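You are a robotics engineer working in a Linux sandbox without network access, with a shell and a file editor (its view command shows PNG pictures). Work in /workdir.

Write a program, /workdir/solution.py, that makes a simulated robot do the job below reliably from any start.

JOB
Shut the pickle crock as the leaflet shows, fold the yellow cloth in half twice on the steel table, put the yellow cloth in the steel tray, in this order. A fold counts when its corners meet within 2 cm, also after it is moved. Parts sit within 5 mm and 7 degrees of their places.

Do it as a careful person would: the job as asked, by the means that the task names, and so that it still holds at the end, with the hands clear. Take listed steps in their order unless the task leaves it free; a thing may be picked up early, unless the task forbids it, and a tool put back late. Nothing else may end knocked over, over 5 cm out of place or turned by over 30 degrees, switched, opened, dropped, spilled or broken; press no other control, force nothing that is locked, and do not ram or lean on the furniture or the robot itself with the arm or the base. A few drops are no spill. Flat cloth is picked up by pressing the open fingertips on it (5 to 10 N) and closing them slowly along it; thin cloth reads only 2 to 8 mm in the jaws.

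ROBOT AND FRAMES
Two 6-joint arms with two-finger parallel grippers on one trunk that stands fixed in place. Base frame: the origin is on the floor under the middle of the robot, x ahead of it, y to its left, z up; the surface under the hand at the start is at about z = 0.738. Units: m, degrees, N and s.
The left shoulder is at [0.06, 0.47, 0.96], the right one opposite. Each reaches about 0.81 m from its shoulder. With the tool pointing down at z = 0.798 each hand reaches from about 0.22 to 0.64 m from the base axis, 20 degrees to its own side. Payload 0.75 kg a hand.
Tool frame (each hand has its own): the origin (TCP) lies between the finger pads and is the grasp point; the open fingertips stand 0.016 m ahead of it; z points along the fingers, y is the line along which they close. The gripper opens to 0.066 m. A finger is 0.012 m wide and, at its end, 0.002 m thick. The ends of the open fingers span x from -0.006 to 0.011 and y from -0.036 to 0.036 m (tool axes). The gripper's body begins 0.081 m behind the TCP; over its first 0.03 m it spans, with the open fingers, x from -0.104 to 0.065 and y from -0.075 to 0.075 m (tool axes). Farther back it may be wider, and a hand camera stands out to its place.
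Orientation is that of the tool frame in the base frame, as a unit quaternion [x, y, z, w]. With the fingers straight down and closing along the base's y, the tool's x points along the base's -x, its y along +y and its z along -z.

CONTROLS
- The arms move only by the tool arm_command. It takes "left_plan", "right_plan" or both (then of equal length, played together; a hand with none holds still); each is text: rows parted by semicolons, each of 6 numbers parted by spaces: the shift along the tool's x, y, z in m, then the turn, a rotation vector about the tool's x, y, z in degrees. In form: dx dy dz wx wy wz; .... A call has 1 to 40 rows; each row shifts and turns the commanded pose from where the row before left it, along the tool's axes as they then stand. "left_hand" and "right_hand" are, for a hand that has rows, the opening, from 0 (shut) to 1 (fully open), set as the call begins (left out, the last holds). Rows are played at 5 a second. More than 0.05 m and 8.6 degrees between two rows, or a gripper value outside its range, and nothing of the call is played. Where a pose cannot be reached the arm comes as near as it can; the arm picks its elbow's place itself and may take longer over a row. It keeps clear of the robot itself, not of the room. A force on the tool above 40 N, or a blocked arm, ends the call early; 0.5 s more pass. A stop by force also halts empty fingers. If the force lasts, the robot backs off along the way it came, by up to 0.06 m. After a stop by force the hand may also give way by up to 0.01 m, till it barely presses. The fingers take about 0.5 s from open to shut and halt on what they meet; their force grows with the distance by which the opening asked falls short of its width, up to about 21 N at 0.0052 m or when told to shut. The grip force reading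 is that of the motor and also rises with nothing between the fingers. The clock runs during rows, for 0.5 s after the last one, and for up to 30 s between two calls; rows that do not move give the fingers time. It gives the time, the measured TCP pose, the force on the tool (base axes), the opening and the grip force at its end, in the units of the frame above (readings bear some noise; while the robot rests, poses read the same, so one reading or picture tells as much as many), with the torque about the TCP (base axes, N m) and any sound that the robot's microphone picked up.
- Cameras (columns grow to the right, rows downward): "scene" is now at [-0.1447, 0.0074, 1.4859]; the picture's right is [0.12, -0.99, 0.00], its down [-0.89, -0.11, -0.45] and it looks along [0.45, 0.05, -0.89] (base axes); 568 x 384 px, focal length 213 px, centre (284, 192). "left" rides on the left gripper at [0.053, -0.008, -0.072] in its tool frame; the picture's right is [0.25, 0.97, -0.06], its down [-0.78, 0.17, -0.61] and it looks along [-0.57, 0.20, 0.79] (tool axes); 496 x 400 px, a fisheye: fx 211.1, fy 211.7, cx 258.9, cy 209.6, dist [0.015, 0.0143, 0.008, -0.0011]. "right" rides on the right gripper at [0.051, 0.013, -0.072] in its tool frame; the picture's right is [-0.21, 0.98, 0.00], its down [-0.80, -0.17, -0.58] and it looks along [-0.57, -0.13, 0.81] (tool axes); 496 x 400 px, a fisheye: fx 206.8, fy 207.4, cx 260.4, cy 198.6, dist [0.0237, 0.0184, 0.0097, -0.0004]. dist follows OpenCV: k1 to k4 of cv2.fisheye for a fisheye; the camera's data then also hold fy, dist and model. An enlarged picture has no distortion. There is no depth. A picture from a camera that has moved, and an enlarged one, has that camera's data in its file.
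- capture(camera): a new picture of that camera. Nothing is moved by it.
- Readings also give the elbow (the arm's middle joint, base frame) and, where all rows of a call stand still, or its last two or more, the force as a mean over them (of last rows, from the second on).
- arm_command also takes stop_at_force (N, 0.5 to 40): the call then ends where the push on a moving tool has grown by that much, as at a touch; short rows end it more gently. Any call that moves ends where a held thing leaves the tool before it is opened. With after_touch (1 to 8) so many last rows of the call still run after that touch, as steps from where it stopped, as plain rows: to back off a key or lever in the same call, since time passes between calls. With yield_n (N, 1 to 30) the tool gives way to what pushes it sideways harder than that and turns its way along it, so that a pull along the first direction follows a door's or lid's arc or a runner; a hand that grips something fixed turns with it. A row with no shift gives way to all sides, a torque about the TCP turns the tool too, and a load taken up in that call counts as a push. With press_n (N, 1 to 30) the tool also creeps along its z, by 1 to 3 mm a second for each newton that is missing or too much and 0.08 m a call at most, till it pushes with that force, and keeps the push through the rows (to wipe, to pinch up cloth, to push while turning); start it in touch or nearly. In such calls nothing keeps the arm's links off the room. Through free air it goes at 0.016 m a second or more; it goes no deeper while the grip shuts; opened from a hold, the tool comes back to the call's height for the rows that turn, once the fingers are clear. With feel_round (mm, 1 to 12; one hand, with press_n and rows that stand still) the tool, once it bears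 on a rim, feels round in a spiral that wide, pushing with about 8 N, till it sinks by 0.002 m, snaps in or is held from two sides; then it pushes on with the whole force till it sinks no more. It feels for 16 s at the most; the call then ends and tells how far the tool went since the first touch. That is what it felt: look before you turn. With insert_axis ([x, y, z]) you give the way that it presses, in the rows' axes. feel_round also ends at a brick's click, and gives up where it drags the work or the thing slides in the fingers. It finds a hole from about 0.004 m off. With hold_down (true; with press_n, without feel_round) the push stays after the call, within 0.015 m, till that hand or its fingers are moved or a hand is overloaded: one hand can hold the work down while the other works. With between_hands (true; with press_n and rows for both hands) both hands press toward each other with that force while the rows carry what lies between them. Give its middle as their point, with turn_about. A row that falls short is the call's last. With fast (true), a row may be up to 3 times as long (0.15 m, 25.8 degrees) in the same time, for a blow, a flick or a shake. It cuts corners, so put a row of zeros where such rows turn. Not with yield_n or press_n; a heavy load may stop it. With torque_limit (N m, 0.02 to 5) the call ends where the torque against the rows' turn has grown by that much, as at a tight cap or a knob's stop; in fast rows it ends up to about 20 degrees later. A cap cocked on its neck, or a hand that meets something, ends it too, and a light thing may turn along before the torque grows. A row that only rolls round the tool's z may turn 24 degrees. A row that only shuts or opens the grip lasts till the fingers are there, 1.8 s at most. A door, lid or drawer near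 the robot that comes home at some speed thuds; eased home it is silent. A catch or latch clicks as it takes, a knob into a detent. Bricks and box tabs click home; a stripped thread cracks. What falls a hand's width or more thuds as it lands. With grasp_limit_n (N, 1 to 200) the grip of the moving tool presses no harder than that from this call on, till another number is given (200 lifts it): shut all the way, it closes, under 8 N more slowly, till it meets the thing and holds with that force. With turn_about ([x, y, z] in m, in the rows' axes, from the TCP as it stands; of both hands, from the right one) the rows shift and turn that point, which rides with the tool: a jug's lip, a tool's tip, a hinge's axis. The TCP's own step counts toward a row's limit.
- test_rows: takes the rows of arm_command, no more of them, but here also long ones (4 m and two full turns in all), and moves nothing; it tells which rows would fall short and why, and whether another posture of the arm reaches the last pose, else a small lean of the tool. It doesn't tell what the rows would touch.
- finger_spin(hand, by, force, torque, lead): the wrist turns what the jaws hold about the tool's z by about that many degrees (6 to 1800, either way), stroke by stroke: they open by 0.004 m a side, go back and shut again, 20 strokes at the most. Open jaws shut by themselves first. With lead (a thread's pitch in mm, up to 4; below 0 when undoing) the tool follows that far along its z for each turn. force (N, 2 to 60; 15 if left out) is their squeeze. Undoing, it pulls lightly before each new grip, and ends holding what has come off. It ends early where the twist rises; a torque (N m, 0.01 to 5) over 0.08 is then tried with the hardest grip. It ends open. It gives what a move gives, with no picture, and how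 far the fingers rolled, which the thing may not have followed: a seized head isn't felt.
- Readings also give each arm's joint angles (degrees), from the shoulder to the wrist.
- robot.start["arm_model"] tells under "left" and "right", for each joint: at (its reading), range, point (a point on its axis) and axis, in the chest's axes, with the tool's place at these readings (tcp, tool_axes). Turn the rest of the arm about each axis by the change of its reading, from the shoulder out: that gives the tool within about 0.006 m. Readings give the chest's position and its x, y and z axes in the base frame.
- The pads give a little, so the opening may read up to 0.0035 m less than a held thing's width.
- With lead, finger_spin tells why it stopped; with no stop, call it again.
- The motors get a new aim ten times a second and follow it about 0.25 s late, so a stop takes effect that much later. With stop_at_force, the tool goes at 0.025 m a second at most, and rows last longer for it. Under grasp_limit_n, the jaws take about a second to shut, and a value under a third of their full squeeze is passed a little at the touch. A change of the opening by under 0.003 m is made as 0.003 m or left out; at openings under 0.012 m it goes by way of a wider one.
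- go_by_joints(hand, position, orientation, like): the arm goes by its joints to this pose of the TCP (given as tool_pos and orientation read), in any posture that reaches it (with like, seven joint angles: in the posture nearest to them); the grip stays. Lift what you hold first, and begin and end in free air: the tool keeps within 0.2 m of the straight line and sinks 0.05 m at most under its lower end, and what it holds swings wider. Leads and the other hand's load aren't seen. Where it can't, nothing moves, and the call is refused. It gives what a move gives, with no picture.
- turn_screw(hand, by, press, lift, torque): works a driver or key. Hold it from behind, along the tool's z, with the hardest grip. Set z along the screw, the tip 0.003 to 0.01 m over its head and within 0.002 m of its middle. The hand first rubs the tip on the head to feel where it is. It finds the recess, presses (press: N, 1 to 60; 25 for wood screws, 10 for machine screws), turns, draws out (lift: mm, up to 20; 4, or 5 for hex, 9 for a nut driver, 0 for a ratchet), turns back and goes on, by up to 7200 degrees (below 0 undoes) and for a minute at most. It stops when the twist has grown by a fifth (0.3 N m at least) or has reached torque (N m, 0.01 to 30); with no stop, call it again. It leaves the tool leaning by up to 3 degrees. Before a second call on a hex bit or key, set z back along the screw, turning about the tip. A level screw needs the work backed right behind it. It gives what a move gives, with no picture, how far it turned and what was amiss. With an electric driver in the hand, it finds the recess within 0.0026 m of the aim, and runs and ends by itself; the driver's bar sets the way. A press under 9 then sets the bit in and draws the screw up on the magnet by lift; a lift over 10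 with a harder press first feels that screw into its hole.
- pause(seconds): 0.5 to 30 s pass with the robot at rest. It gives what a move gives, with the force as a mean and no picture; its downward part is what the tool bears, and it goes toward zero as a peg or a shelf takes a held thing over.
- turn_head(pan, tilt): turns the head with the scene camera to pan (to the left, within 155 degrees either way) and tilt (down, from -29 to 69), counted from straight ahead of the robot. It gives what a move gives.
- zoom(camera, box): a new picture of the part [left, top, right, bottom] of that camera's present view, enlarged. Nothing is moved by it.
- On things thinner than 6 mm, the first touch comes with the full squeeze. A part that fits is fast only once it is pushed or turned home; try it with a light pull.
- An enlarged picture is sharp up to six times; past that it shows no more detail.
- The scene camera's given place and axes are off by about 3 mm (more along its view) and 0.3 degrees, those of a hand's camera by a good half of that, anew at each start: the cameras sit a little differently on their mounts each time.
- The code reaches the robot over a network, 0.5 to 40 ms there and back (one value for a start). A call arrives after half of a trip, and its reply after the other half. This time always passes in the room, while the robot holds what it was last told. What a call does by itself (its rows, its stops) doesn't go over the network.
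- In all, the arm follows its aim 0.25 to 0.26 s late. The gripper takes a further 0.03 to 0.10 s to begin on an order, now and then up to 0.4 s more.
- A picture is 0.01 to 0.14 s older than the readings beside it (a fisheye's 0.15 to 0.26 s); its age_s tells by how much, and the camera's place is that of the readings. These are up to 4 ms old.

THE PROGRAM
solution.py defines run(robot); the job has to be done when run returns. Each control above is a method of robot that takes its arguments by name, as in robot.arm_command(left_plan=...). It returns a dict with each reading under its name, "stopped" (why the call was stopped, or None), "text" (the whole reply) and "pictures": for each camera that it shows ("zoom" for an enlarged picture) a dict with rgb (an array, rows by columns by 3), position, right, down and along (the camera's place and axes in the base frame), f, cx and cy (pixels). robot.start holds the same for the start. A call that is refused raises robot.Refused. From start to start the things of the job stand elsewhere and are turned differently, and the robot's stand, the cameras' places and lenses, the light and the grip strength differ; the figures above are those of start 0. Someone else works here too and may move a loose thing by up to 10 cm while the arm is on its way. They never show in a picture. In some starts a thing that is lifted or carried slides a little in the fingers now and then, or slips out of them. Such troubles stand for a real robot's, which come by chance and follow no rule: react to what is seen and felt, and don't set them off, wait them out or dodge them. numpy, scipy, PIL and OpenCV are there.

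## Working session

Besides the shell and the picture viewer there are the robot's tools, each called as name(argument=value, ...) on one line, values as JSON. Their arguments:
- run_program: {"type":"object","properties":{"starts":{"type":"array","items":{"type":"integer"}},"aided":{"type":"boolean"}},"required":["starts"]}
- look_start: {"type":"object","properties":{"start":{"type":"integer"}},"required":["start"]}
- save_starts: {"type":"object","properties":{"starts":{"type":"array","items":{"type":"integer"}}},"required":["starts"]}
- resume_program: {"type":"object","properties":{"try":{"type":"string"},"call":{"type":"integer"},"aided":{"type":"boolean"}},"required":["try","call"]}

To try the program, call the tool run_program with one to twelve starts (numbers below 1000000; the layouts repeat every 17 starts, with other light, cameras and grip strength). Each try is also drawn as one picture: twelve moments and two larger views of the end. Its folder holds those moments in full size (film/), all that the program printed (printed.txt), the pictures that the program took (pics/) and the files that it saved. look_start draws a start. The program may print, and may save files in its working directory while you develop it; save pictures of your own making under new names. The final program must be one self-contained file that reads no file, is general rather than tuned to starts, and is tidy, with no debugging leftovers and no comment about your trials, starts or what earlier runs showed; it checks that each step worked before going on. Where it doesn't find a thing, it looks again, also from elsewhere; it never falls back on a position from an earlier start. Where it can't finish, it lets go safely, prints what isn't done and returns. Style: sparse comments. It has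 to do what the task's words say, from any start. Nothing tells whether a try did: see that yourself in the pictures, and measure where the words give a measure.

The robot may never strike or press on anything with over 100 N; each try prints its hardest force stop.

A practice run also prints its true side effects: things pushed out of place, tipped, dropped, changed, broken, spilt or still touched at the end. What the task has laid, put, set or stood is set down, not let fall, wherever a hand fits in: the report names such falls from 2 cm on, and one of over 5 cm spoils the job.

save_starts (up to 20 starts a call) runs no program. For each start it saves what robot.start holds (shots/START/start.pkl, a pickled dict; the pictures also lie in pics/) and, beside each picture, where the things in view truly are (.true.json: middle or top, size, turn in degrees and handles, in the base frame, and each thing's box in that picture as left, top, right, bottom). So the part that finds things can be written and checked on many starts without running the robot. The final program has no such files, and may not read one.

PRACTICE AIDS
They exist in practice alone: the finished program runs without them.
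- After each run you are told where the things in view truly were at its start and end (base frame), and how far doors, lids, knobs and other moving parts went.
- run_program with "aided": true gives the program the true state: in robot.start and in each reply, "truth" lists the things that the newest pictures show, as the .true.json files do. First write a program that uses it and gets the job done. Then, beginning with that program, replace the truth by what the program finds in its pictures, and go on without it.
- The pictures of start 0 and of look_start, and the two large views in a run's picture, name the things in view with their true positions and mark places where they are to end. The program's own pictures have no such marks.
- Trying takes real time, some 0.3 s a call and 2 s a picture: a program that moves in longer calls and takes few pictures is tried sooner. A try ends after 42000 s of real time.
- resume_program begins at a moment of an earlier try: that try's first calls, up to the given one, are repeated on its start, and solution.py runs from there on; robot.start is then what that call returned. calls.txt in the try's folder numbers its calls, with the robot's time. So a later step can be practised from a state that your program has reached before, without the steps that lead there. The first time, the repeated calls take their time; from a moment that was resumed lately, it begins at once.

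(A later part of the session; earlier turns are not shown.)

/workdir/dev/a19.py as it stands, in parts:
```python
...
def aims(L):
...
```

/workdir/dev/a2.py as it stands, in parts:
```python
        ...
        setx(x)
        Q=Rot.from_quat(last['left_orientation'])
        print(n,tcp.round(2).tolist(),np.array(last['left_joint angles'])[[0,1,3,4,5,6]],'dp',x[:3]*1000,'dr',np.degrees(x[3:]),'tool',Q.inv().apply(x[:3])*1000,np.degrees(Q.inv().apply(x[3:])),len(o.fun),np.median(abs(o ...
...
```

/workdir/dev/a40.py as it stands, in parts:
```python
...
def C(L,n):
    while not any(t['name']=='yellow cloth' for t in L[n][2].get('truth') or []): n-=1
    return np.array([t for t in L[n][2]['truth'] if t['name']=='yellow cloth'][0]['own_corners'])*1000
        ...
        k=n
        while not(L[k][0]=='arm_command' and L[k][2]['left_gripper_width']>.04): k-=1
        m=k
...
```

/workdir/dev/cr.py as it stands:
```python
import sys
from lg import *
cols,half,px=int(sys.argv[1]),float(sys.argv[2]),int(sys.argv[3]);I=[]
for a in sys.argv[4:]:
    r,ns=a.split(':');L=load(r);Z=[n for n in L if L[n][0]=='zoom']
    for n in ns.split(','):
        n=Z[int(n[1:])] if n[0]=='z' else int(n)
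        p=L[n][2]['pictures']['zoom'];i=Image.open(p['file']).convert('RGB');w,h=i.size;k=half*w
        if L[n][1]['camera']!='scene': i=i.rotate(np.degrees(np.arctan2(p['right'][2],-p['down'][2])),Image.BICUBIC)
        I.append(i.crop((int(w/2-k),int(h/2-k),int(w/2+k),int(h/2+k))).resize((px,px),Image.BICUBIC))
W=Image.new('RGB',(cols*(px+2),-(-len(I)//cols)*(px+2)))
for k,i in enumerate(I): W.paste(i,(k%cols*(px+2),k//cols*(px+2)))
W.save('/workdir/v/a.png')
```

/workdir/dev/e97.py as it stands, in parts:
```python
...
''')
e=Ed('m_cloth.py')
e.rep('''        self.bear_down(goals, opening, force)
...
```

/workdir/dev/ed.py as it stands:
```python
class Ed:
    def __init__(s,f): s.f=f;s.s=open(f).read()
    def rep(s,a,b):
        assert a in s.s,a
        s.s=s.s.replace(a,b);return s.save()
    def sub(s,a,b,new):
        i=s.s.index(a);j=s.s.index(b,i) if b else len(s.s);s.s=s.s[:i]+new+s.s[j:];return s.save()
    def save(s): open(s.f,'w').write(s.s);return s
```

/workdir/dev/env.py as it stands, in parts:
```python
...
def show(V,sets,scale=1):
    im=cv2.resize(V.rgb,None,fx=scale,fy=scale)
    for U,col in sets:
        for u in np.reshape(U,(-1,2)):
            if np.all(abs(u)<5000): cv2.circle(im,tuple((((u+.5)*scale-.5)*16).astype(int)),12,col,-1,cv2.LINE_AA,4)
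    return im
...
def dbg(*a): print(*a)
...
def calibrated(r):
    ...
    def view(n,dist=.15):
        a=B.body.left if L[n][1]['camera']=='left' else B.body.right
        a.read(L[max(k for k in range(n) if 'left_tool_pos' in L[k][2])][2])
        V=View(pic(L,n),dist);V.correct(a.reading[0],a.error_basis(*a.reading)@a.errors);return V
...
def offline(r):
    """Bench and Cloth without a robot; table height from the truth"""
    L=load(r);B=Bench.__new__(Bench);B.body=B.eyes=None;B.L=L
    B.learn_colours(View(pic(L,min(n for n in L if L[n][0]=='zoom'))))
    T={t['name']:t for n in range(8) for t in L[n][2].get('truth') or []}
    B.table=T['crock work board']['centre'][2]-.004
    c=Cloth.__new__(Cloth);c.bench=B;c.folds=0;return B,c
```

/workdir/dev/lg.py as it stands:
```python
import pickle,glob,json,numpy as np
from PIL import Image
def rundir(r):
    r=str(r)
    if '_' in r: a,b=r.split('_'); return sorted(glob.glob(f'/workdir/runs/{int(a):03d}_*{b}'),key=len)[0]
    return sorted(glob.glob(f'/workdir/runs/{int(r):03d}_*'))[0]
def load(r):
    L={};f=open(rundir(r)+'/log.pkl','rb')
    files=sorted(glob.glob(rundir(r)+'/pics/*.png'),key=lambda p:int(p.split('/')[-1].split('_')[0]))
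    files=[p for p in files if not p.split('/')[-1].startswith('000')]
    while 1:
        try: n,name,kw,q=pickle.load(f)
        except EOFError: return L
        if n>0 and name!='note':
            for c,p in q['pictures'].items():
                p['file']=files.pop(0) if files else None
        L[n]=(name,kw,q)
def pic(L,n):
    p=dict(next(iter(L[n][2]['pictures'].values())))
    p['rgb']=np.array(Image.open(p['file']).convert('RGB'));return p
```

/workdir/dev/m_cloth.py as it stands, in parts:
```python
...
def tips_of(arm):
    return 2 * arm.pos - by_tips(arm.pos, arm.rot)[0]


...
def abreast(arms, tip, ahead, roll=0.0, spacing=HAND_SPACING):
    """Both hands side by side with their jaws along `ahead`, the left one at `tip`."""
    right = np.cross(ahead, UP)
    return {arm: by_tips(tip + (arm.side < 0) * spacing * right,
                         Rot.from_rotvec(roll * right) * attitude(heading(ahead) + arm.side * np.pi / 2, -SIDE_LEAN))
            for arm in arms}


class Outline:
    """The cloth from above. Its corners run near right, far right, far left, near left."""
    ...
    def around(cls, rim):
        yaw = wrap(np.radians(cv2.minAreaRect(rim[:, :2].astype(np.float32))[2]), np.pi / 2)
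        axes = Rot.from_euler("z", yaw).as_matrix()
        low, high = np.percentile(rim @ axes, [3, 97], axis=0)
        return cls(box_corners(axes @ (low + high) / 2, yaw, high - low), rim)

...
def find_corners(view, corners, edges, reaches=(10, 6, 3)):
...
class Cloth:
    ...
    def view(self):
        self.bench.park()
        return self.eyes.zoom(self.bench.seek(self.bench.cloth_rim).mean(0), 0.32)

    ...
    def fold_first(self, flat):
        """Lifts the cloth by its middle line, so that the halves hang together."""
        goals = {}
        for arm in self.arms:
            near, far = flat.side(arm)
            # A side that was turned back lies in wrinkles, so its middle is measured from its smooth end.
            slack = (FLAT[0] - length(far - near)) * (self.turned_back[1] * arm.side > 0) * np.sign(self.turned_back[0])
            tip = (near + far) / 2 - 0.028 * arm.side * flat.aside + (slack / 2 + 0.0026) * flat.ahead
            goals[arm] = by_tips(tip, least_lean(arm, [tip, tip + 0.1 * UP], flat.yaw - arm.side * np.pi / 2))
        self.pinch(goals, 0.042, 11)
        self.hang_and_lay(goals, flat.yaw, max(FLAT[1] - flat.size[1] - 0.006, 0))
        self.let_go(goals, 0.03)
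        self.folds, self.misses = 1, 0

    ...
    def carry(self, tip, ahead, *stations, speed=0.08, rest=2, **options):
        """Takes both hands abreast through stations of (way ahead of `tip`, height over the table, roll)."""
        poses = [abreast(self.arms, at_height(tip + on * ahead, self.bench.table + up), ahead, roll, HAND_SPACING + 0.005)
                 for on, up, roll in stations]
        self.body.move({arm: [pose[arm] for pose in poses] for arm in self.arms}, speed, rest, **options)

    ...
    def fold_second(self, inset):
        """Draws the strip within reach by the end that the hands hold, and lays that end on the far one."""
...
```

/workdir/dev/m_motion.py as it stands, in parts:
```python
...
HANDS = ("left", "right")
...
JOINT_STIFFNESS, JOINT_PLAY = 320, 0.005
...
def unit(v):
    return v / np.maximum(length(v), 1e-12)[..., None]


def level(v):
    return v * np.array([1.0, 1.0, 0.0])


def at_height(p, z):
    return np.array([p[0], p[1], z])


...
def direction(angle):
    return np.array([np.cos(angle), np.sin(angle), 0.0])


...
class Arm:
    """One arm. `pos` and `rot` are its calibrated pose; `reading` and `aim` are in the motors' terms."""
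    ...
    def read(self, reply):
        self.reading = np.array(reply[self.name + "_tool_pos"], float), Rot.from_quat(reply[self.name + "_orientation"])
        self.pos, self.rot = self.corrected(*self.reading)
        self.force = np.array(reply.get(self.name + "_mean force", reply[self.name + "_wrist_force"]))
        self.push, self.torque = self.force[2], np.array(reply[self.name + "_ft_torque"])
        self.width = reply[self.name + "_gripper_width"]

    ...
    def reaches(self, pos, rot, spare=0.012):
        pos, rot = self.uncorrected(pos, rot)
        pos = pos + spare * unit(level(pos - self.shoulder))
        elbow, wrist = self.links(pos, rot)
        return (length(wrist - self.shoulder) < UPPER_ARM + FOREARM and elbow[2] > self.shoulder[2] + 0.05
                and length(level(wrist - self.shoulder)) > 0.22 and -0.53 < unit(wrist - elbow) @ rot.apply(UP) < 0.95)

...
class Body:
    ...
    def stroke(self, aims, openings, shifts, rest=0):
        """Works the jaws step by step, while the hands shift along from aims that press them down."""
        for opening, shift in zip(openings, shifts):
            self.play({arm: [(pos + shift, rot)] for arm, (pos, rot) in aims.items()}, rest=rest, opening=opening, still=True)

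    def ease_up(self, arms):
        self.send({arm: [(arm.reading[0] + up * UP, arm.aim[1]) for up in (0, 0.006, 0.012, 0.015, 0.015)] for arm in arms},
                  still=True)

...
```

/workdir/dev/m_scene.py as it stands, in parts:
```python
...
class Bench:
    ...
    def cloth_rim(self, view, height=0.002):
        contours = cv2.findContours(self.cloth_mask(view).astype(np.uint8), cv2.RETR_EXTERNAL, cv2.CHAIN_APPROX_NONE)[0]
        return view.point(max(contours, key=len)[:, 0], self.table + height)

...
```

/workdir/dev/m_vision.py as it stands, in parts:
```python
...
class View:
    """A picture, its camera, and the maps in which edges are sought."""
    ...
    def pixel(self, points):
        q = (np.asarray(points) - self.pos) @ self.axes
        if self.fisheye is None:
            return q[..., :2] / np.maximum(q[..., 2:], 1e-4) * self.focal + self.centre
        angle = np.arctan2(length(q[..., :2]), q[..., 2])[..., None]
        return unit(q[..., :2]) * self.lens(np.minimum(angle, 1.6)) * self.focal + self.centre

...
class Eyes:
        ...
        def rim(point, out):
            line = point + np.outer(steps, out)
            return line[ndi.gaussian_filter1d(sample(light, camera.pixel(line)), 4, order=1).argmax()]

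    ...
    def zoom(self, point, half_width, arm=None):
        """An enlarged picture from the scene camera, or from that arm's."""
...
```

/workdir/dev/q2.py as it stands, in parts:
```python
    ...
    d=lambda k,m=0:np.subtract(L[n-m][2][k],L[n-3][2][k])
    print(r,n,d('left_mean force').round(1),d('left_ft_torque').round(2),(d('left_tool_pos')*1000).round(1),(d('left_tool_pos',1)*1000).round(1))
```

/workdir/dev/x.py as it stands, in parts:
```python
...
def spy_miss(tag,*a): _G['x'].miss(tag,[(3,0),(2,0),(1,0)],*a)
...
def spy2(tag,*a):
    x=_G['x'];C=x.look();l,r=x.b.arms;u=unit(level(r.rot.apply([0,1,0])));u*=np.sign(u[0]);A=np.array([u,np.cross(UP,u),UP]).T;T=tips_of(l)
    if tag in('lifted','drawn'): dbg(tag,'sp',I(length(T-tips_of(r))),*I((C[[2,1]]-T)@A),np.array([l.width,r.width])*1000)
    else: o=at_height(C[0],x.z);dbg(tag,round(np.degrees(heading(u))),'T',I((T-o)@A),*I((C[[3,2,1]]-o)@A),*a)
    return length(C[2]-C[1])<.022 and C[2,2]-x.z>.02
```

View /workdir/v/a.png

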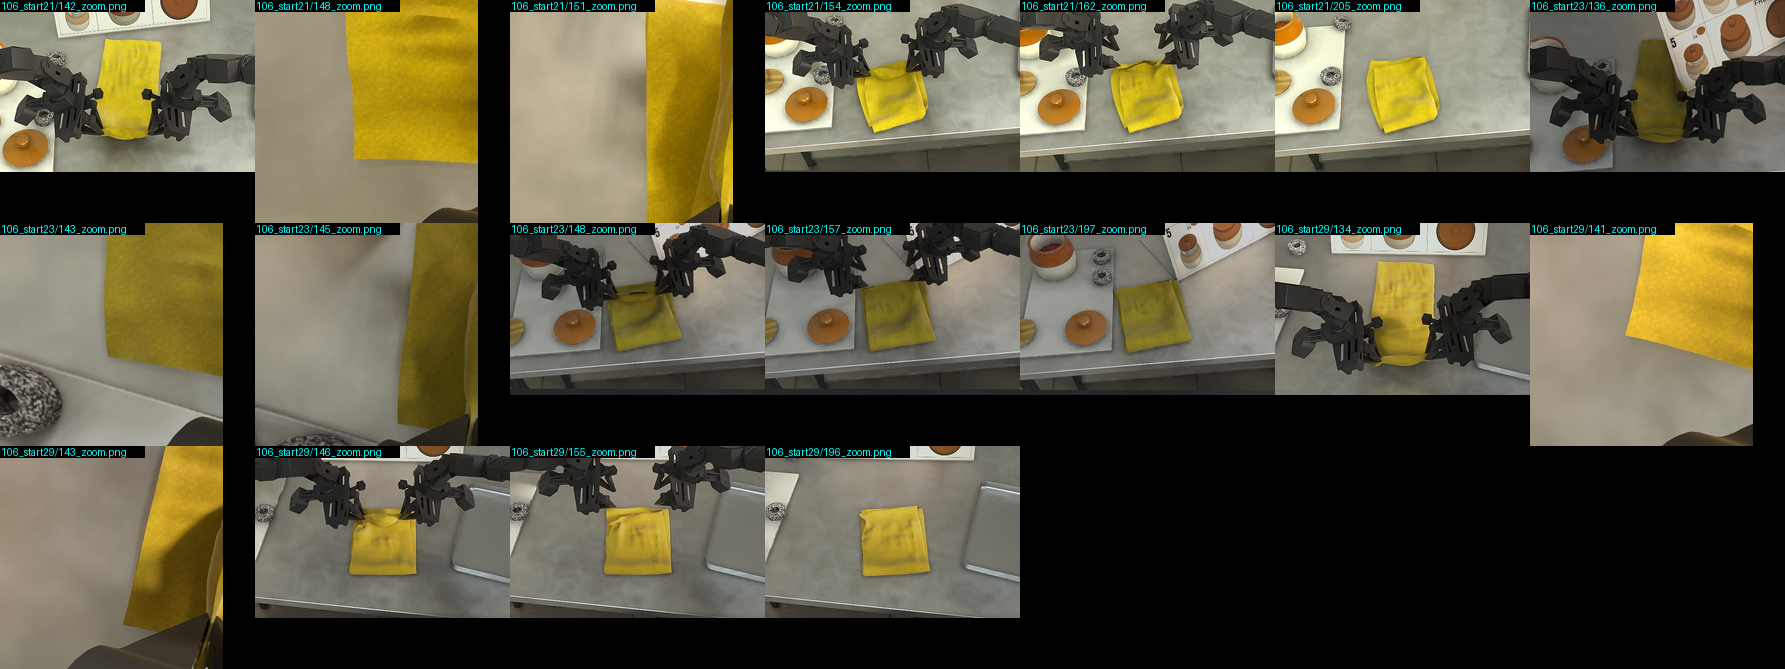

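```bash
cd /workdir/dev; for s in 21 23; do grep -E "corners|seen|over|swept|lifted|jam|pinch|iron" ../runs/106_start$s/dbg.txt | cut -c1-120; done; cat > a86.py <<'EOF'
import os;os.environ['MODS']='m_motion m_vision m_scene m_shapes m_crock m_cloth'
exec(open('env.py').read())
I=lambda v:(np.array(v)*1000).round().astype(int)
ims=[]
for r in sys.argv[1:]:
    B,c=offline(r);D=[l.split() for l in open(rundir(r)+'/dbg.txt')]
    n=[int(D[i][0]) for i in range(len(D)-1) if D[i][1]=='corners' and D[i+1][1]=='seen'][0]-1
    V=View(pic(B.L,n));rim=B.cloth_rim(V,.003)
    k=Outline.around(rim[rim[:,0]>max(rim[:,0])-.08]).corners
    q=find_corners(V,k[[1,2]],end_edges)
    ims.append(cv2.resize(show(V,[(V.pixel(rim[::3]),(255,0,0)),(V.pixel(np.concatenate([np.linspace(k[i],k[i-1],40) for i in range(4)])),(0,0,255)),(V.pixel(np.linspace(*q,60)),(0,255,0))]),(568,384)))
Image.fromarray(np.hstack(ims)).save('/workdir/v/a.png')
EOF
python a86.py 106_start21 106_start23 096_start26
```

```text
46 pinch [2.1 2.1] [5 9]
72 corners [-1  5]
101 jam 11.7
116 pinch [4.4 4.4] [16 13]
118 lifted sp 106 [0 3 1] [1 9 2] [4.4 4.4]
122 corners [ 10 -18]
124 seen [-5 21] 1
126 seen [-2  0] 1
129 over 8 T [-31 -17  21] [ 2 -1  1] [-36 -14  21] [-37  -8  22]
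137 swept 9 T [ -5 -13  61] [ 2 -1  1] [-13 -16  20] [-10 -10  25]
156 iron [ 2 -1] [ 11 -11] [37  0] [2 6 8 1] 0.27 max 37 37 1
227 pinch [3.9] [6]
51 pinch [1.9 2.3] [7 6]
77 corners [-1  8]
111 pinch [ 4.6 11. ] [18 13]
113 lifted sp 105 [-1 12 -2] [-9 15  4] [ 4.6 11. ]
117 corners [1 5]
119 seen [-2  8] 1
121 seen [3 1] 1
124 over 10 T [-43 -12  20] [  0 -13   1] [-49   3  17] [-57   5  22]
132 swept 11 T [-14   0  58] [ -1 -13   1] [-21   7  22] [-13  15  23]
149 iron [  1 -13] [-11   6] [-9 15] [ 2 13 16  2] 0.27 max 30 32 1
218 pinch [6.5] [10]
```

View /workdir/v/a.png

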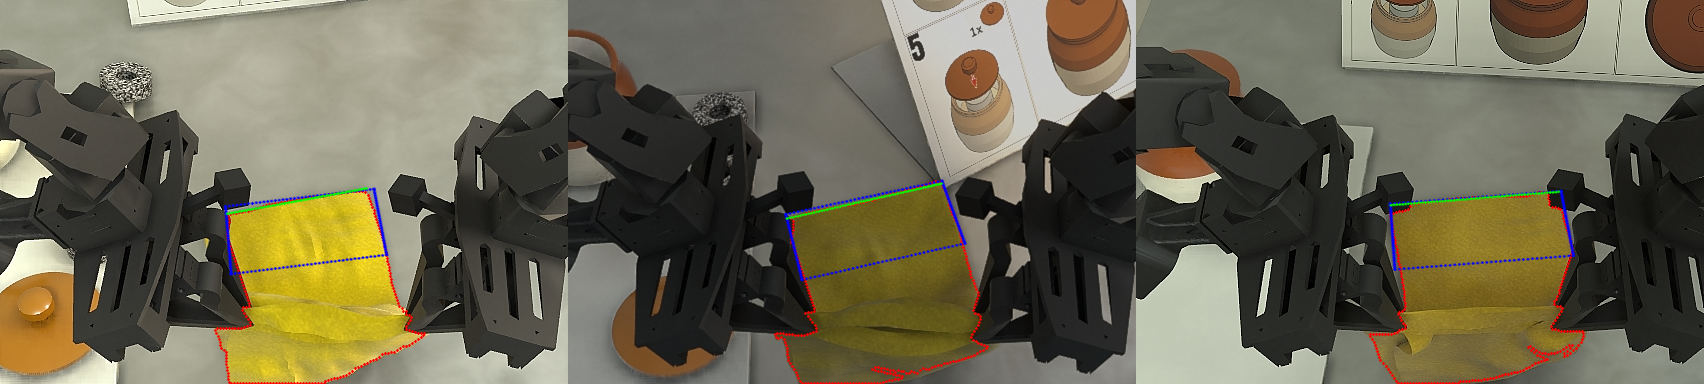

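```bash
cd /workdir/dev; cat > a87.py <<'EOF'
from a40 import *
r=sys.argv[1];L=load(r);D=[l.split() for l in open(rundir(r)+'/dbg.txt')];tags=[l[1] for l in D]
k=tags.index('jam');a=int(D[k-1][0]) if tags[k-1]=='press' else int(D[k-2][0]);b=int(D[tags.index('pinch',k)][0]);o=C(L,a)[2];o[2]-=1
tip=lambda n:np.array(L[n][2]['left_tool_pos'])*1000+Rot.from_quat(L[n][2]['left_orientation']).apply([0,0,16])
f=lambda v:' '.join('%3d'%round(x) for x in v)
for n in range(a,min(b,a+int(sys.argv[2]))+1):
    q=L[n][2];w=q['left_gripper_width']*1000;t=tip(n)-tip(a);y=Rot.from_quat(q['left_orientation']).apply([0,1,0])
    print(n,'w',f([w]),'out/in',f([t[0]+19-w/2,t[0]+19+w/2]),'yz',f(t[1:]),'C1',f(C(L,n)[1]-o),'C2',f(C(L,n)[2]-o),'F',f(q['left_wrist_force']),'Ty',q['left_ft_torque'][1],'roll',f([100*y[2]*np.sign(y[0])]))
EOF
python a87.py 106_start21 30; python a87.py 106_start26 24 | tail -16
```

```text
91 w  49 out/in  -6  44 yz   0   0 C1   1   3   3 C2   0   0   1 F  -3   1  16 Ty 0.13 roll   3
92 w  49 out/in  -6  44 yz   0   0 C1   1   2   3 C2   0  -1   1 F  -6   4  16 Ty 0.06 roll   4
93 w  44 out/in  -2  42 yz   0   0 C1  -2   0   3 C2  -3  -3   1 F  -6   4  16 Ty -0.19 roll   4
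94 w  37 out/in   8  45 yz  -1   0 C1   3  -1   3 C2   4  -4   1 F  -4   1  14 Ty -0.18 roll   4
95 w  31 out/in  15  46 yz  -1   0 C1   9  -2  17 C2   9  -4   3 F  -4   2  14 Ty -0.21 roll   4
96 w  24 out/in  21  45 yz  -1   0 C1  15  -4  24 C2  12  -6   2 F  -4   2  14 Ty -0.15 roll   4
97 w  18 out/in  27  45 yz  -1   0 C1  21  -6  27 C2  19  -5   2 F  -4   2  15 Ty -0.16 roll   4
98 w  13 out/in  32  45 yz   0   0 C1  26  -6  28 C2  24  -6   1 F  -3   2  15 Ty 0.0 roll   4
99 w  12 out/in  35  47 yz  -2   1 C1  29  -8  28 C2  27  -6   2 F   0   0   5 Ty 0.01 roll   3
100 w  12 out/in  35  47 yz  -2   0 C1  29  -7  28 C2  27  -6   1 F  -2   0  12 Ty -0.1 roll   4
101 w  12 out/in  32  43 yz   3   6 C1  26  -3  33 C2  25  -6   2 F   1   0  -3 Ty -0.09 roll   0
102 w  12 out/in  37  48 yz  -1   0 C1  31  -7  27 C2  32 -10   1 F  -2  -1  16 Ty -0.01 roll   4
103 w  15 out/in  30  45 yz   3   1 C1  26  -3  32 C2  27  -5   1 F   4  -4  13 Ty -0.06 roll   5
104 w  31 out/in  14  44 yz   3   0 C1   8  -2  18 C2   9  -9   1 F   4  -2  13 Ty -0.17 roll   5
105 w  47 out/in   6  54 yz   6   1 C1  11  -1   4 C2  14  -8   1 F  10  -6   9 Ty 0.19 roll   5
106 w  48 out/in   6  54 yz   5   1 C1  10  -1   4 C2  13  -8   1 F   2   2  12 Ty 0.14 roll   5
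107 w  43 out/in   6  49 yz   5   0 C1   3  -4   3 C2   6 -11   1 F  -2   4  16 Ty 0.02 roll   4
108 w  37 out/in   9  46 yz   3   0 C1   4  -7   2 C2   6 -14   1 F  -2   4  16 Ty -0.33 roll   4
109 w  31 out/in  14  45 yz   2   0 C1  10  -7   2 C2  11 -14   1 F  -3   2  16 Ty -0.19 roll   4
110 w  24 out/in  20  44 yz   1   0 C1  15  -8   3 C2  17 -14   1 F  -3   4  16 Ty -0.18 roll   4
111 w  18 out/in  26  44 yz   1   1 C1  22  -9   3 C2  23 -14   1 F  -3   2  14 Ty 0.0 roll   4
112 w  12 out/in  31  43 yz   1   0 C1  26  -9   3 C2  27 -14   1 F  -4   3  17 Ty -0.17 roll   4
113 w   7 out/in  35  42 yz   0   1 C1  30 -10   3 C2  31 -15   2 F  -4   2  17 Ty -0.06 roll   4
114 w   7 out/in  36  43 yz  -1   1 C1  32 -10   3 C2  32 -16   2 F  -4   1  15 Ty -0.08 roll   4
115 w   4 out/in  34  39 yz   5   5 C1  29  -5   8 C2  30 -11   7 F   0   0  -2 Ty -0.05 roll   0
116 w   4 out/in  35  39 yz   4  15 C1  29  -6  17 C2  30 -12  16 F   3  -3  -3 Ty -0.08 roll   1
109 w  10 out/in  37  47 yz  -1   0 C1  31  -5  22 C2  30  -6   1 F  -4   3  13 Ty -0.08 roll   9
110 w  10 out/in  35  45 yz   4   7 C1  29  -1  29 C2  32  -9   4 F   2  -1  -3 Ty -0.03 roll   6
111 w  10 out/in  36  46 yz  -1   1 C1  31  -4  22 C2  34 -14   1 F   0   0  10 Ty 0.01 roll   8
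112 w  17 out/in  31  48 yz   0   1 C1  28  -1  24 C2  30 -11   1 F   3  -2   9 Ty -0.13 roll  10
113 w  33 out/in  17  50 yz   1   0 C1  13  -1  20 C2  14 -12   1 F   4  -2  10 Ty -0.26 roll  10
114 w  48 out/in   9  57 yz   3   1 C1  14   0   3 C2  19 -10   1 F   8  -3   7 Ty 0.18 roll  10
115 w  48 out/in   8  56 yz   3   1 C1  14  -1   3 C2  18 -10   1 F   3   1   8 Ty 0.04 roll  10
116 w  43 out/in   9  52 yz   3   0 C1   8  -3   3 C2  12 -13   1 F  -1   3  13 Ty -0.16 roll   9
117 w  37 out/in  12  50 yz   2   0 C1   7  -5   3 C2  11 -14   1 F  -2   3  13 Ty -0.27 roll   9
118 w  30 out/in  18  48 yz   1   0 C1  13  -6   2 C2  15 -15   1 F  -3   3  13 Ty -0.26 roll   9
119 w  25 out/in  21  46 yz   0   0 C1  16  -6   2 C2  19 -15   1 F  -2   2  12 Ty -0.18 roll   9
120 w  19 out/in  27  45 yz   0   0 C1  23  -6   2 C2  25 -14   1 F  -3   3  14 Ty -0.11 roll   9
121 w  11 out/in  34  45 yz  -1   1 C1  30  -6   2 C2  31 -14   1 F  -2   1  12 Ty 0.0 roll   9
122 w   9 out/in  36  44 yz   0   1 C1  32  -6   2 C2  32 -14   1 F  -3   3  13 Ty -0.07 roll   9
123 w   9 out/in  37  46 yz  -1   1 C1  33  -7   2 C2  33 -15   1 F  -4   2  15 Ty -0.05 roll   9
124 w   7 out/in  35  42 yz   4   6 C1  31  -2   8 C2  32 -10   6 F   1   0  -2 Ty -0.03 roll   6
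```

```bash
cd /workdir/dev; cat > a88.py <<'EOF'
from a40 import *
for r in sys.argv[1:]:
    L=load(r);D=[l.split() for l in open(rundir(r)+'/dbg.txt')];tags=[l[1] for l in D]
    b=int(D[tags.index('iron')][0]);a=b-9;o=C(L,a)[0];o[2]=C(L,a)[3,2]-1
    tip=lambda n:np.array(L[n][2]['left_tool_pos'])*1000+Rot.from_quat(L[n][2]['left_orientation']).apply([0,0,16])
    f=lambda v:' '.join('%3d'%round(x) for x in v);print(r)
    for n in range(a,b-2):
        q=L[n][2];w=q['left_gripper_width']*1000;t=tip(n)-o;y=Rot.from_quat(q['left_orientation']).apply([0,1,0])
        print(n,'rear/front',f([t[0]-w/2,t[0]+w/2]),'yz',f(t[1:]),'C0',f((C(L,n)[0]-o)[:1]),'C1',f(C(L,n)[1]-o),'C2',f(C(L,n)[2]-o),'F',f(q['left_wrist_force']),'Ty',q['left_ft_torque'][1])
EOF
python a88.py 106_start21 096_start22 106_start29 106_start37
```

```text
106_start21
147 rear/front -35 -30 yz -26   3 C0   0 C1  36  -1   6 C2   4 -16  20 F  -3   3   4 Ty 0.06
148 rear/front -32 -28 yz -28   3 C0   2 C1  37  -3   6 C2   5 -17  20 F   1   0   3 Ty 0.07
149 rear/front -35 -31 yz -27   3 C0   0 C1  36  -2   6 C2   4 -16  19 F  -1   1   6 Ty -0.03
150 rear/front -36 -20 yz -28   3 C0  -1 C1  34  -2   5 C2   2 -16  18 F  -4   2  10 Ty 0.03
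151 rear/front -35  -7 yz -29   3 C0   0 C1  36  -3   5 C2  11 -15   6 F  -4   2   8 Ty 0.08
152 rear/front -36   6 yz -29   3 C0  -2 C1  34  -4   6 C2  10 -15   5 F  -5   2   9 Ty 0.2
153 rear/front -35  18 yz -28   4 C0  -2 C1  34  -4   5 C2  10 -16   9 F  -6   3   9 Ty 0.13
096_start22
318 rear/front -59 -55 yz -20   8 C0   0 C1 -29  -5  22 C2 -24  -8  18 F  -2   4   6 Ty 0.05
319 rear/front -59 -55 yz -21   8 C0   1 C1  25   6   8 C2  -1  -7   8 F  -1   2   6 Ty 0.07
320 rear/front -59 -55 yz -21   8 C0   1 C1  25   6  10 C2  -2  -6   9 F  -1   3   8 Ty -0.07
321 rear/front -61 -46 yz -24   8 C0  -2 C1  24   4   7 C2  -4  -7  12 F  -4   3   9 Ty 0.0
322 rear/front -62 -33 yz -24   9 C0  -2 C1  24   3  11 C2  -4  -7   8 F  -4   2   7 Ty 0.16
323 rear/front -61 -21 yz -25   9 C0  -2 C1  23   2  15 C2  -3  -6   9 F  -5   2   9 Ty 0.16
324 rear/front -62  -8 yz -25   9 C0  -4 C1  22   1  14 C2  -3  -6   7 F  -5   3   9 Ty 0.2
106_start29
139 rear/front -75 -71 yz -13   0 C0   0 C1  -8   9  18 C2 -55   1   9 F  -1   1   6 Ty 0.04
140 rear/front -74 -70 yz -14  -1 C0   1 C1  -7   8  18 C2 -54   1   9 F   1   0   6 Ty 0.08
141 rear/front -74 -70 yz -14  -1 C0   1 C1  -7   8  18 C2 -54   1   9 F   0   1   9 Ty 0.01
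142 rear/front -78 -62 yz -14  -1 C0  -3 C1 -11   7  18 C2 -47  -1  11 F  -5   4  11 Ty 0.12
143 rear/front -78 -50 yz -15  -1 C0  -3 C1 -12   6  18 C2 -25 -25  21 F  -5   3  10 Ty 0.15
144 rear/front -79 -37 yz -15   0 C0  -6 C1 -14   7  17 C2 -47   2  31 F  -6   3  10 Ty 0.2
145 rear/front -80 -26 yz -16   0 C0  -7 C1  -8   7   8 C2 -47   2  31 F  -5   3  11 Ty 0.31
106_start37
146 rear/front -57 -53 yz -26   5 C0   0 C1   4  -5   8 C2 -14  -6  24 F  -4   3   8 Ty 0.03
147 rear/front -57 -53 yz -26   5 C0   0 C1   4  -5   8 C2 -14  -5  24 F  -4   2   7 Ty 0.06
148 rear/front -57 -53 yz -26   5 C0   0 C1   4  -5   8 C2 -14  -6  24 F  -4   2   8 Ty 0.03
149 rear/front -56 -40 yz -28   5 C0   1 C1   5  -8   8 C2 -13  -9  24 F  -5   3   8 Ty 0.04
150 rear/front -57 -28 yz -28   5 C0   0 C1   4  -8   9 C2  -8  -7  22 F  -5   4   8 Ty 0.05
151 rear/front -56 -15 yz -28   5 C0   0 C1   5  -7   7 C2  -4  -6  18 F  -5   3   8 Ty 0.14
152 rear/front -56  -2 yz -28   6 C0   0 C1   5   1   2 C2   2  -6   7 F  -5   2   7 Ty 0.19
```

```bash
cd /workdir/dev; cat > a89.py <<'EOF'
import glob,re,numpy as np,sys,pickle
np.set_printoptions(linewidth=200,precision=1,suppress=True)
g=lambda l:[np.array(v.split(),float) for v in re.findall(r'\[(.*?)\]',l[2])]
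R=[];N=[]
for d in sorted(glob.glob('/workdir/runs/*_start*')):
    r=int(d.split('/')[-1][:3])
    if r<80 or r in(90,91,92): continue
    try: L=[re.sub(r'\[ +','[',l).split(None,2) for l in open(d+'/dbg.txt')]
    except: continue
    L=[l for l in L if len(l)==3];tags=[l[1] for l in L]
    if 'FOLD2' not in tags or 'swept' not in tags: continue
    last=lambda t:L[max(i for i in range(len(L)) if tags[i]==t)]
    li,ov,sw,fi=[g(last(t)) for t in('lifted','over','swept','FOLD2')]
    T=ov[0];re_=sum(t=='jam' or 'bunched' in l[2] or 'lower layer' in l[2] for t,l in zip(tags,L))
    N.append(d.split('/')[-1].replace('start',''))
    R.append([re_,li[2][0],li[2][1],*li[0][1:],*li[1][1:],float(last('over')[2].split()[0]),*T,sw[0][0]-T[0],fi[2][0]-T[0],fi[2][1]-T[1],fi[1][0]-T[0],fi[1][1]-T[1],fi[3][2],int(d.split('start')[-1])%17])
R=np.array(R);pickle.dump((N,R),open('/tmp/f2.pkl','wb'))
names='re wl wr l2y l2z l1y l1z head Tx Ty Tz sweep C1x C1y C2x C2y C2z L'.split()
m=~np.isin(R[:,-1],(1,2));print(m.sum());print(dict(zip(names,R[m].mean(0).round(1).tolist())));print(R[m].std(0))
c=np.corrcoef(R[m].T)
for k in range(12,17): print(names[k],{names[j]:round(float(c[k,j]),2) for j in range(17) if abs(c[k,j])>.25 and j!=k})
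for i in np.argsort(-R[:,12]):
    if m[i] and (R[i,12]>51 or R[i,14]<30 or R[i,12]<37): print(N[i],R[i].round().astype(int))
EOF
python a89.py
```

```text
60
{'re': 0.4, 'wl': 3.8, 'wr': 5.0, 'l2y': 12.6, 'l2z': 1.0, 'l1y': 15.6, 'l1z': 7.8, 'head': 2.4, 'Tx': -39.2, 'Ty': -18.4, 'Tz': 19.1, 'sweep': 31.6, 'C1x': 46.0, 'C1y': 23.4, 'C2x': 36.8, 'C2y': 19.8, 'C2z': 10.5, 'L': 8.3}
[0.8 0.9 2.1 5.2 6.5 5.4 9.5 2.3 4.6 5.1 1.8 3.7 6.8 5.5 6.1 6.2 3.5 4.4]
C1x {'l2y': -0.29, 'l1y': -0.28, 'C1y': -0.37, 'C2x': 0.63, 'C2y': -0.35}
C1y {'l1y': 0.44, 'l1z': -0.35, 'Ty': -0.55, 'C1x': -0.37, 'C2y': 0.5}
C2x {'l2y': -0.29, 'Tx': -0.26, 'C1x': 0.63, 'C2y': -0.4}
C2y {'l2y': 0.57, 'l1z': 0.25, 'C1x': -0.35, 'C1y': 0.5, 'C2x': -0.4}
C2z {'re': -0.28, 'wr': 0.3, 'l2z': -0.26, 'Ty': 0.31}
106_21 [  1   4   4   3   1   9   2   8 -31 -17  21  26  68  15  42   6   9   4]
096_22 [  2   4   3  13  -5  15   2   6 -36 -22  19  32  65  25  34  21   8   5]
096_17 [  0   3   9  10   1  14   7   0 -45  -8  16  29  57  11  50   8  14   0]
088_64 [  0   3   9  10  -8  15   2   3 -48 -10  20  30  57  22  52  14  20  13]
088_67 [  0   3   4  13  -5  16   2   4 -49 -17  19  34  56  11  37   7   5  16]
096_26 [  1   3   3   5   7   7  15   4 -35 -26  20  27  54  30  50  16   8   9]
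089_12 [  0   4   4   8   7  18   1   5 -48 -20  18  36  53  24  40  22   6  12]
089_7 [  0   3   5  16   0  10  33   1 -44 -16  21  33  52  18  43  29  12   7]
088_54 [  1   4   3  22   1  23   8   1 -43 -29  20  28  52  35  43  31   8   3]
089_13 [  2   8   4   5   4  18  12   4 -44 -22  17  33  44  28  28  19   6  13]
106_38 [  0   2   4   7   3  15   7   2 -37 -19  18  32  42  27  29  27   8   4]
080_49 [  1   4   4  19  11  28   5   0 -34 -18  19  31  42  36  27  30   4  15]
089_5 [  0   4   5  14  -4  15   4  -1 -41 -20  19  31  39  22  27  19  13   5]
106_29 [  0   3   6  11   2  12   8   2 -40 -13  19  32  39  21  24  25  15  12]
080_63 [  0   4   5  20  -6  20   2   1 -35 -11  23  30  38  26  28  25  13  12]
080_59 [  0   3   5  13  -3  17   0   2 -30 -14  19  33  36  23  27  13  12   8]
106_23 [  0   5  11  12  -2  15   4  10 -43 -12  20  29  34  27  34  20  15   6]
096_23 [  1   4   3  14  -3  21   7  11 -38 -20  20  30  33  33  37  23  14   6]
089_14 [  1   5   6  19  -3  21   6   2 -35 -32  18  30  31  36  26  34   7  14]
```

```bash
cd /workdir/dev; cat > a90.py <<'EOF'
import pickle,numpy as np,re
N,R=pickle.load(open('/tmp/f2.pkl','rb'));out=[]
for i in np.argsort(R[:,7],kind='stable'):
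    t=open('/workdir/runs/'+N[i].replace('_','_start')+'/dbg.txt').read()
    f=re.search(r'FOLD2.*max \d+ (\d+)',t).group(1);s=[l for l in t.split('\n') if ' state ' in l and l.endswith('1')][-1]
    v=[np.array(x.split(),float) for x in re.findall(r'\[(.*?)\]',s)];c=v[0]+v[3]
    out.append(f"{R[i,7]:.0f}:L{R[i,-1]:.0f}({c[0]:.0f},{c[1]:.0f},{v[0][1]:.0f})={f}")
print(' '.join(out))
EOF
python a90.py; cat > a91.py <<'EOF'
import os;os.environ['MODS']='m_motion m_vision m_scene m_shapes m_crock m_cloth'
exec(open('env.py').read())
L=load('106_start21');arms=[Arm(h,L[0][2]) for h in HANDS]
for x in(.44,.46,.48,.5,.52):
    print(x,[[ (round(min(ys),3),round(max(ys),3)) for ys in [[y for y in np.arange(-.1,.25,.005) if all(a.reaches(*p) for a,p in abreast(arms,np.array([x-dx,y,.737+z]),direction(0),.1,.105).items())]]] for dx,z in((0,.018),(0.08,.1),(.15,.155),(-.03,.07))])
EOF
python a91.py
```

```text
0.44 [[(np.float64(-0.08), np.float64(0.185))], [(np.float64(-0.1), np.float64(0.245))], [(np.float64(-0.1), np.float64(0.245))], [(np.float64(-0.065), np.float64(0.17))]]
0.46 [[(np.float64(-0.065), np.float64(0.17))], [(np.float64(-0.1), np.float64(0.235))], [(np.float64(-0.1), np.float64(0.245))], [(np.float64(-0.045), np.float64(0.15))]]
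0.48 [[(np.float64(-0.045), np.float64(0.15))], [(np.float64(-0.1), np.float64(0.22))], [(np.float64(-0.1), np.float64(0.245))], [(np.float64(-0.025), np.float64(0.13))]]
0.5 [[(np.float64(-0.025), np.float64(0.13))], [(np.float64(-0.1), np.float64(0.205))], [(np.float64(-0.1), np.float64(0.24))], [(np.float64(0.0), np.float64(0.105))]]
0.52 [[(np.float64(-0.005), np.float64(0.11))], [(np.float64(-0.085), np.float64(0.19))], [(np.float64(-0.1), np.float64(0.23))], [(np.float64(0.025), np.float64(0.08))]]Traceback (most recent call last):
  File "/workdir/dev/a90.py", line 5, in <module>
    f=re.search(r'FOLD2.*max \d+ (\d+)',t).group(1);s=[l for l in t.split('\n') if ' state ' in l and l.endswith('1')][-1]
                                                      ~~~~~~~~~~~~~~~~~~~~~~~~~~~~~~~~~~~~~~~~~~~~~~~~~~~~~~~~~~~~~~~~^^^^
IndexError: list index out of range
```

```bash
cd /workdir/dev; sed -i "s/ and l.endswith('1')//" a90.py; python a90.py
```

```text
Traceback (most recent call last):
  File "/workdir/dev/a90.py", line 5, in <module>
    f=re.search(r'FOLD2.*max \d+ (\d+)',t).group(1);s=[l for l in t.split('\n') if ' state ' in l][-1]
                                                      ~~~~~~~~~~~~~~~~~~~~~~~~~~~~~~~~~~~~~~~~~~~~^^^^
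IndexError: list index out of range
```

```bash
cd /workdir/dev; cat > a90.py <<'EOF'
from a40 import *
N,R=pickle.load(open('/tmp/f2.pkl','rb'));out=[]
for i in np.argsort(R[:,7],kind='stable'):
    r=N[i].replace('_','_start');t=open('/workdir/runs/'+r+'/dbg.txt').read();L=load(r)
    f=re.search(r'FOLD2.*max \d+ (\d+)',t).group(1);n=int(re.findall(r'(\d+) lifted',t)[-1]);m=int(re.findall(r'(\d+) swept',t)[-1])
    c=C(L,n);e=C(L,m)[0]
    if R[i,-1] not in(1,2): out.append(f"{R[i,7]:.0f}:L{R[i,-1]:.0f}({c[1,1]:.0f},{c[0,1]:.0f}>{e[0]:.0f},{e[1]:.0f})={f}")
print(' '.join(out))
EOF
python a90.py
```

```text
-1:L5(80,76>528,68)=17 -1:L5(74,72>511,61)=21 0:L15(79,63>511,82)=21 0:L5(71,76>519,75)=16 0:L9(55,51>513,61)=14 0:L0(50,55>512,54)=15 0:L11(92,71>514,75)=10 0:L15(55,46>520,57)=15 0:L0(66,59>531,52)=15 0:L11(74,72>527,61)=12 0:L15(67,51>517,62)=12 1:L12(92,84>503,84)=22 1:L3(126,124>499,101)=12 1:L15(57,68>511,57)=13 1:L7(116,114>514,103)=19 1:L10(101,85>508,85)=20 1:L7(119,115>513,109)=20 1:L13(65,64>517,57)=13 1:L14(51,51>505,49)=14 1:L0(58,50>518,56)=17 2:L16(136,131>523,114)=16 2:L6(140,150>514,126)=18 2:L8(137,119>508,109)=14 2:L10(95,87>514,92)=25 2:L4(132,135>508,131)=29 2:L14(64,76>526,77)=13 2:L4(132,119>514,126)=17 2:L6(136,132>511,137)=18 2:L9(58,64>520,69)=12 2:L16(140,147>525,117)=15 2:L4(129,124>498,116)=13 2:L4(135,124>512,117)=13 2:L5(66,70>503,70)=12 2:L9(65,78>520,74)=13 2:L12(73,74>521,72)=27 2:L4(146,135>519,121)=21 3:L9(77,63>491,86)=18 3:L11(81,73>502,98)=19 3:L13(67,62>534,59)=21 3:L3(135,121>509,130)=24 3:L8(116,119>506,108)=12 3:L3(141,126>507,121)=12 3:L7(114,111>505,98)=12 3:L8(127,122>518,119)=17 3:L10(86,93>507,76)=12 3:L5(68,67>485,56)=10 4:L7(124,119>508,132)=19 4:L16(138,132>514,123)=35 4:L8(105,118>490,94)=11 4:L13(64,66>500,57)=19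 4:L9(48,86>503,68)=19 4:L16(152,151>508,133)=17 4:L3(120,121>500,116)=12 5:L6(104,136>504,158)=25 5:L12(94,81>525,104)=16 5:L9(56,86>476,77)=22 6:L5(60,67>472,61)=32 8:L4(123,129>491,163)=37 10:L6(135,136>496,157)=31 11:L6(130,137>474,155)=27
```

```bash
cd /workdir/dev; tail -12 a40.py; python a40.py 96 106 | tail -52 | awk '{$1=$1};1' | paste - - | cut -c1-200
```

```text
        while L[m+1][1].get('left_hand') is not None: m+=1
        j=k
        while L[j][0]=='arm_command': j-=1
        a,b=C(L,j),C(L,m);e=n
        while e+1 in L and not (L[e][0]=='arm_command' and L[e][2]['left_gripper_width']>.02): e+=1
        f=C(L,e)
        if np.linalg.norm(a[0]-a[3])<280 or a[0,0]>a[3,0]: continue
        for hand,(p,q) in(('left',(0,3)),('right',(1,2))):
            u=(a[q]-a[p]);u/=np.linalg.norm(u);tip=lambda n:np.array(L[n][2][hand+'_tool_pos'])*1000+Rot.from_quat(L[n][2][hand+'_orientation']).apply([0,0,16])
            R.append((run,int(s),hand=='left',(tip(k)-(a[p]+a[q])/2)@u,(tip(m)-tip(k))@u,(b[p]-a[p])@u,-(b[q]-a[q])@u,h[p,2]-h[q,2],f[q,0]-f[p,0],f[q,1]-f[p,1],L[n-1][2][hand+'_gripper_width']*1000,np.linalg.norm(a[q]-a[p]),*tip(k)[:2],*a[q][:2],*f[q][:2]))
  R=np.array(R);np.save('/tmp/f1.npy',R)
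  for a,b in zip(R[::2],R[1::2]): print('%d s%-2d'%tuple(a[:2]),*['%4.0f'%v for v in a[3:10]],'%4.1f'%a[10],' |',*['%4.0f'%v for v in b[3:10]],'%4.1f'%b[10])
96 s15 -1 1 17 17 0 7 2 2.2 | 0 -1 19 19 1 2 1 2.0	96 s16 -4 2 15 16 -1 6 3 2.2 | 1 1 17 16 2 2 1 2.1
96 s17 4 -2 18 15 0 4 2 2.1 | -0 -0 18 19 2 4 1 2.3	96 s20 4 -0 19 12 0 7 2 2.3 | 0 -1 17 20 3 2 2 1.9
96 s21 1 0 18 17 -1 6 3 2.1 | 1 -1 19 17 4 0 1 2.1	96 s22 -0 -0 16 19 0 4 -1 2.3 | 1 -0 21 17 1 6 0 2.3
96 s23 -4 1 15 20 -9 15 -2 1.9 | -5 1 14 21 1 7 0 2.3	96 s24 2 -0 17 16 1 3 3 2.3 | -1 1 18 19 2 2 1 1.9
96 s25 -2 0 17 16 -1 8 4 2.2 | 2 0 21 15 1 2 2 2.5	96 s26 -2 1 17 15 0 13 1 2.2 | 0 0 20 17 1 6 0 2.2
96 s27 -3 2 15 16 0 8 3 2.2 | -2 1 16 21 2 3 2 2.4	96 s28 -1 0 18 17 0 3 1 2.2 | 2 -0 20 17 1 3 1 2.2
```

```bash
cd /workdir/dev; sed -i "s#runs/0\*#runs/*#" a40.py; python a40.py 94 106 >/dev/null; python - <<'EOF'
import numpy as np
R=np.load('/tmp/f1.npy');R=R[~np.isin(R[:,1]%17,(1,2))]
for h in(1,0):
    r=R[R[:,2]==h];e=(r[:,5]-r[:,6])/2-r[:,4];k=e.argsort()
    print(' '.join(f'{a:.1f}:{b:.0f}' for a,b in zip(e[k],r[k,8])),e.mean().round(1),e.std().round(1))
print(np.corrcoef(((R[:,5]-R[:,6])/2-R[:,4]).reshape(-1,2).T)[0,1])
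print(R[R[:,1]==23][:,:11].round(1))
EOF
grep -h calib ../runs/106_*/dbg.txt
```

```text
-4.8:16 -3.2:15 -2.3:6 -2.1:8 -1.3:5 -1.1:4 -1.1:14 -0.9:7 -0.9:6 -0.6:8 -0.2:6 -0.2:7 0.1:3 0.1:13 0.1:8 0.2:3 0.2:6 0.6:3 0.7:9 0.9:7 1.7:6 1.8:3 2.1:4 2.2:10 2.3:2 3.0:4 3.8:7 4.5:3 0.2 2.0
-4.3:7 -3.0:3 -2.5:3 -2.1:3 -1.5:1 -1.4:7 -1.4:2 -1.1:3 -0.5:6 -0.5:2 -0.4:2 -0.3:4 -0.3:2 -0.2:2 0.1:6 0.2:5 0.3:2 0.6:2 0.8:4 1.2:6 1.2:6 1.6:3 2.0:0 2.0:3 2.1:4 2.4:6 2.7:2 5.0:3 0.1 1.9
0.18493848136294475
[[ 96.   23.    1.   -4.1   0.6  15.2  20.3  -9.   15.   -2.    1.9]
 [ 96.   23.    0.   -5.4   0.6  14.1  21.5   1.    7.    0.    2.3]
 [106.   23.    1.   -4.7   0.7  14.1  22.4 -11.   16.   -1.    1.9]
 [106.   23.    0.   -1.9  -0.7  17.1  21.3   0.    7.    0.    2.3]]
22 calib 0.52 [0.9 7.4 3.4 9.4] 6.9
22 calib 0.46 [ 4.9 -3.  -0.4 -2.6] 4.0
22 calib 0.43 [ 8.1 -3.5  1.1 -5.2] 6.9
22 calib 0.52 [-4.   1.4 -2.2  2.4] 5.6
22 calib 0.51 [-5.7  4.9  4.7  6.7] 6.7
22 calib 0.54 [-4.5 -1.   4.9 -0.4] 4.3
22 calib 0.46 [ 1.1  7.  -0.2  2.8] 4.7
22 calib 0.48 [ 0.9  1.9 -5.   4.9] 4.9
22 calib 0.54 [  2.2 -12.5  -0.6  -1.2] 7.2
22 calib 0.5 [-1.   0.9 -2.3 -2.9] 4.2
22 calib 0.48 [ 5.  -1.4 -8.   3.1] 6.0
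22 calib 0.51 [ 3.   1.2 -2.6  5.5] 6.9
```

```bash
cd /workdir/dev; python - <<'EOF'
from ed import Ed
Ed('m_cloth.py').rep("(slack / 2 + 0.0026) * flat.ahead","(slack / 2 + 0.0032 + 0.0006 * arm.side) * flat.ahead")
EOF
for s in 21 22 26; do grep -B1 -m1 jam ../runs/106_start$s/dbg.txt | head -1; done; python st.py 106 21:91 && cp states.py /tmp/states106.py; cat > r32.py <<'EOF'
def main(x):
    c=x.c;c.folds=1;b=x.b;l=b.left;arms=b.arms
    toward=unit(level(l.rot.apply([0,1,0])));toward*=np.sign(toward[0]);tip=at_height(tips_of(l),x.z)
    opening=.049;aims={a:a.aim for a in arms}
    def rep(t): x.B.eyes.zoom(tips_of(l)+[0,.005,.008],.042,l);spy_miss(t,l.width)
    shutting, parting = np.linspace(opening, 0, int(opening / 0.005)), np.linspace(0, opening, 4)
    for again in range(2):
        if again:
            for w in parting: b.stroke(aims,[w],[((opening-w)/2-JOINT_PLAY*(w>0))*toward],2);rep('part')
        for k,w in enumerate(shutting):
            b.stroke(aims,[w],[((opening-w)/2+JOINT_PLAY)*toward])
            if again and k in(1,2,3,4,5,6,8): rep('shut')
        if not again: rep('first')
        b.ease_up(aims);rep('up');aims={l:aims[l]}
    b.ease_up(arms)
    c.carry(tip,toward,(0.033,0.055,0));spy2('lifted')
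    c.fold_second(.025);c.view();spy_miss('FOLD2')
EOF
./mk r32.py && echo ok
```

```text
99 STOP stopped in row 1 (right hand): the held thing left the tool; the commanded pose is now the measured one
99 press 16 z1 r-0 z1 r1
100 press 12 z3 r-0 z1 r1
ok
```

resume_program(try="106_start21", call=91, aided=true)

```text
start 21: the program ran to its end; ended at 252 s after 100 calls; force stops 0; side effects: none; picture: runs/107_start21/film.png
truly, at the start (base frame, m): wooden disc middle [0.449, 0.383, 0.765], turned -85.0 degrees; stone ring middle [0.465, 0.249, 0.753], turned 122.0 degrees; stone ring middle [0.652, 0.248, 0.751], turned 105.0 degrees; crock lid middle [0.379, 0.274, 0.765], turned -85.0 degrees; yellow cloth middle [0.555, -0.011, 0.737], its own corners [[0.394, 0.175, 0.737], [0.422, -0.221, 0.741], [0.719, -0.196, 0.737], [0.687, 0.2, 0.737]], 100% lying open; steel table top [0.664, 0.012, 0.736], turned -85.0 degrees; cloth tray top [0.581, -0.352, 0.74], turned -100.0 degrees; crock work board middle [0.478, 0.33, 0.74], turned -85.0 degrees; pickle crock middle [0.576, 0.382, 0.794], turned -85.0 degrees; steel tray middle [0.581, -0.352, 0.747], turned -100.0 degrees
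truly, at the end (base frame, m): wooden disc middle [0.449, 0.383, 0.765], turned -85.0 degrees; stone ring middle [0.465, 0.249, 0.753], turned 122.0 degrees; stone ring middle [0.652, 0.248, 0.751], turned 105.0 degrees; crock lid middle [0.379, 0.274, 0.765], turned -85.0 degrees; yellow cloth middle [0.428, 0.068, 0.741], its own corners [[0.48, 0.164, 0.739], [0.546, 0.126, 0.742], [0.502, 0.127, 0.742], [0.48, 0.162, 0.737]], 28% lying open; steel table top [0.664, 0.012, 0.736], turned -85.0 degrees; cloth tray top [0.581, -0.352, 0.74], turned -100.0 degrees; pickle crock middle [0.576, 0.382, 0.794], turned -85.0 degrees; crock work board middle [0.478, 0.33, 0.74], turned -85.0 degrees; steel tray middle [0.581, -0.352, 0.747], turned -100.0 degrees
```

```bash
cd /workdir/dev; grep -E "first|up |lifted|over|swept|FOLD2" ../runs/107_*/dbg.txt | cut -c1-120; python cr.py 7 0.5 270 107_start21:z0,z1,z2,z3,z4,z5,z6,z7,z8,z9,z10,z11,z12,z13
```

```text
13 first [ 2 -2] [-359   -2] [-356    3] [ 2 19  1  1] 0.45 max 361 361 0.0113
15 up [ 2 -2] [-360    1] [-358    6] [ 2 26  5  1] 0.46 max 362 362 0.0115
41 up [ 2 -2] [-353   -6] [-354    1] [2 8 6 1] 0.45 max 356 356 0.0044
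44 lifted sp 107 [-4  4  0] [-5 11  2] [4.4 4.4]
54 over 9 T [-28 -48  19] [ 3 -1  1] [-33 -44  19] [-34 -37  20]
62 swept 10 T [  2 -43  59] [ 3 -2  1] [ 15 -43   9] [ 57 -54   6]
100 FOLD2 [ 0 -2] [ 22 -37] [ 66 -38] [3 6 6 1] 0.28 max 76 76
```

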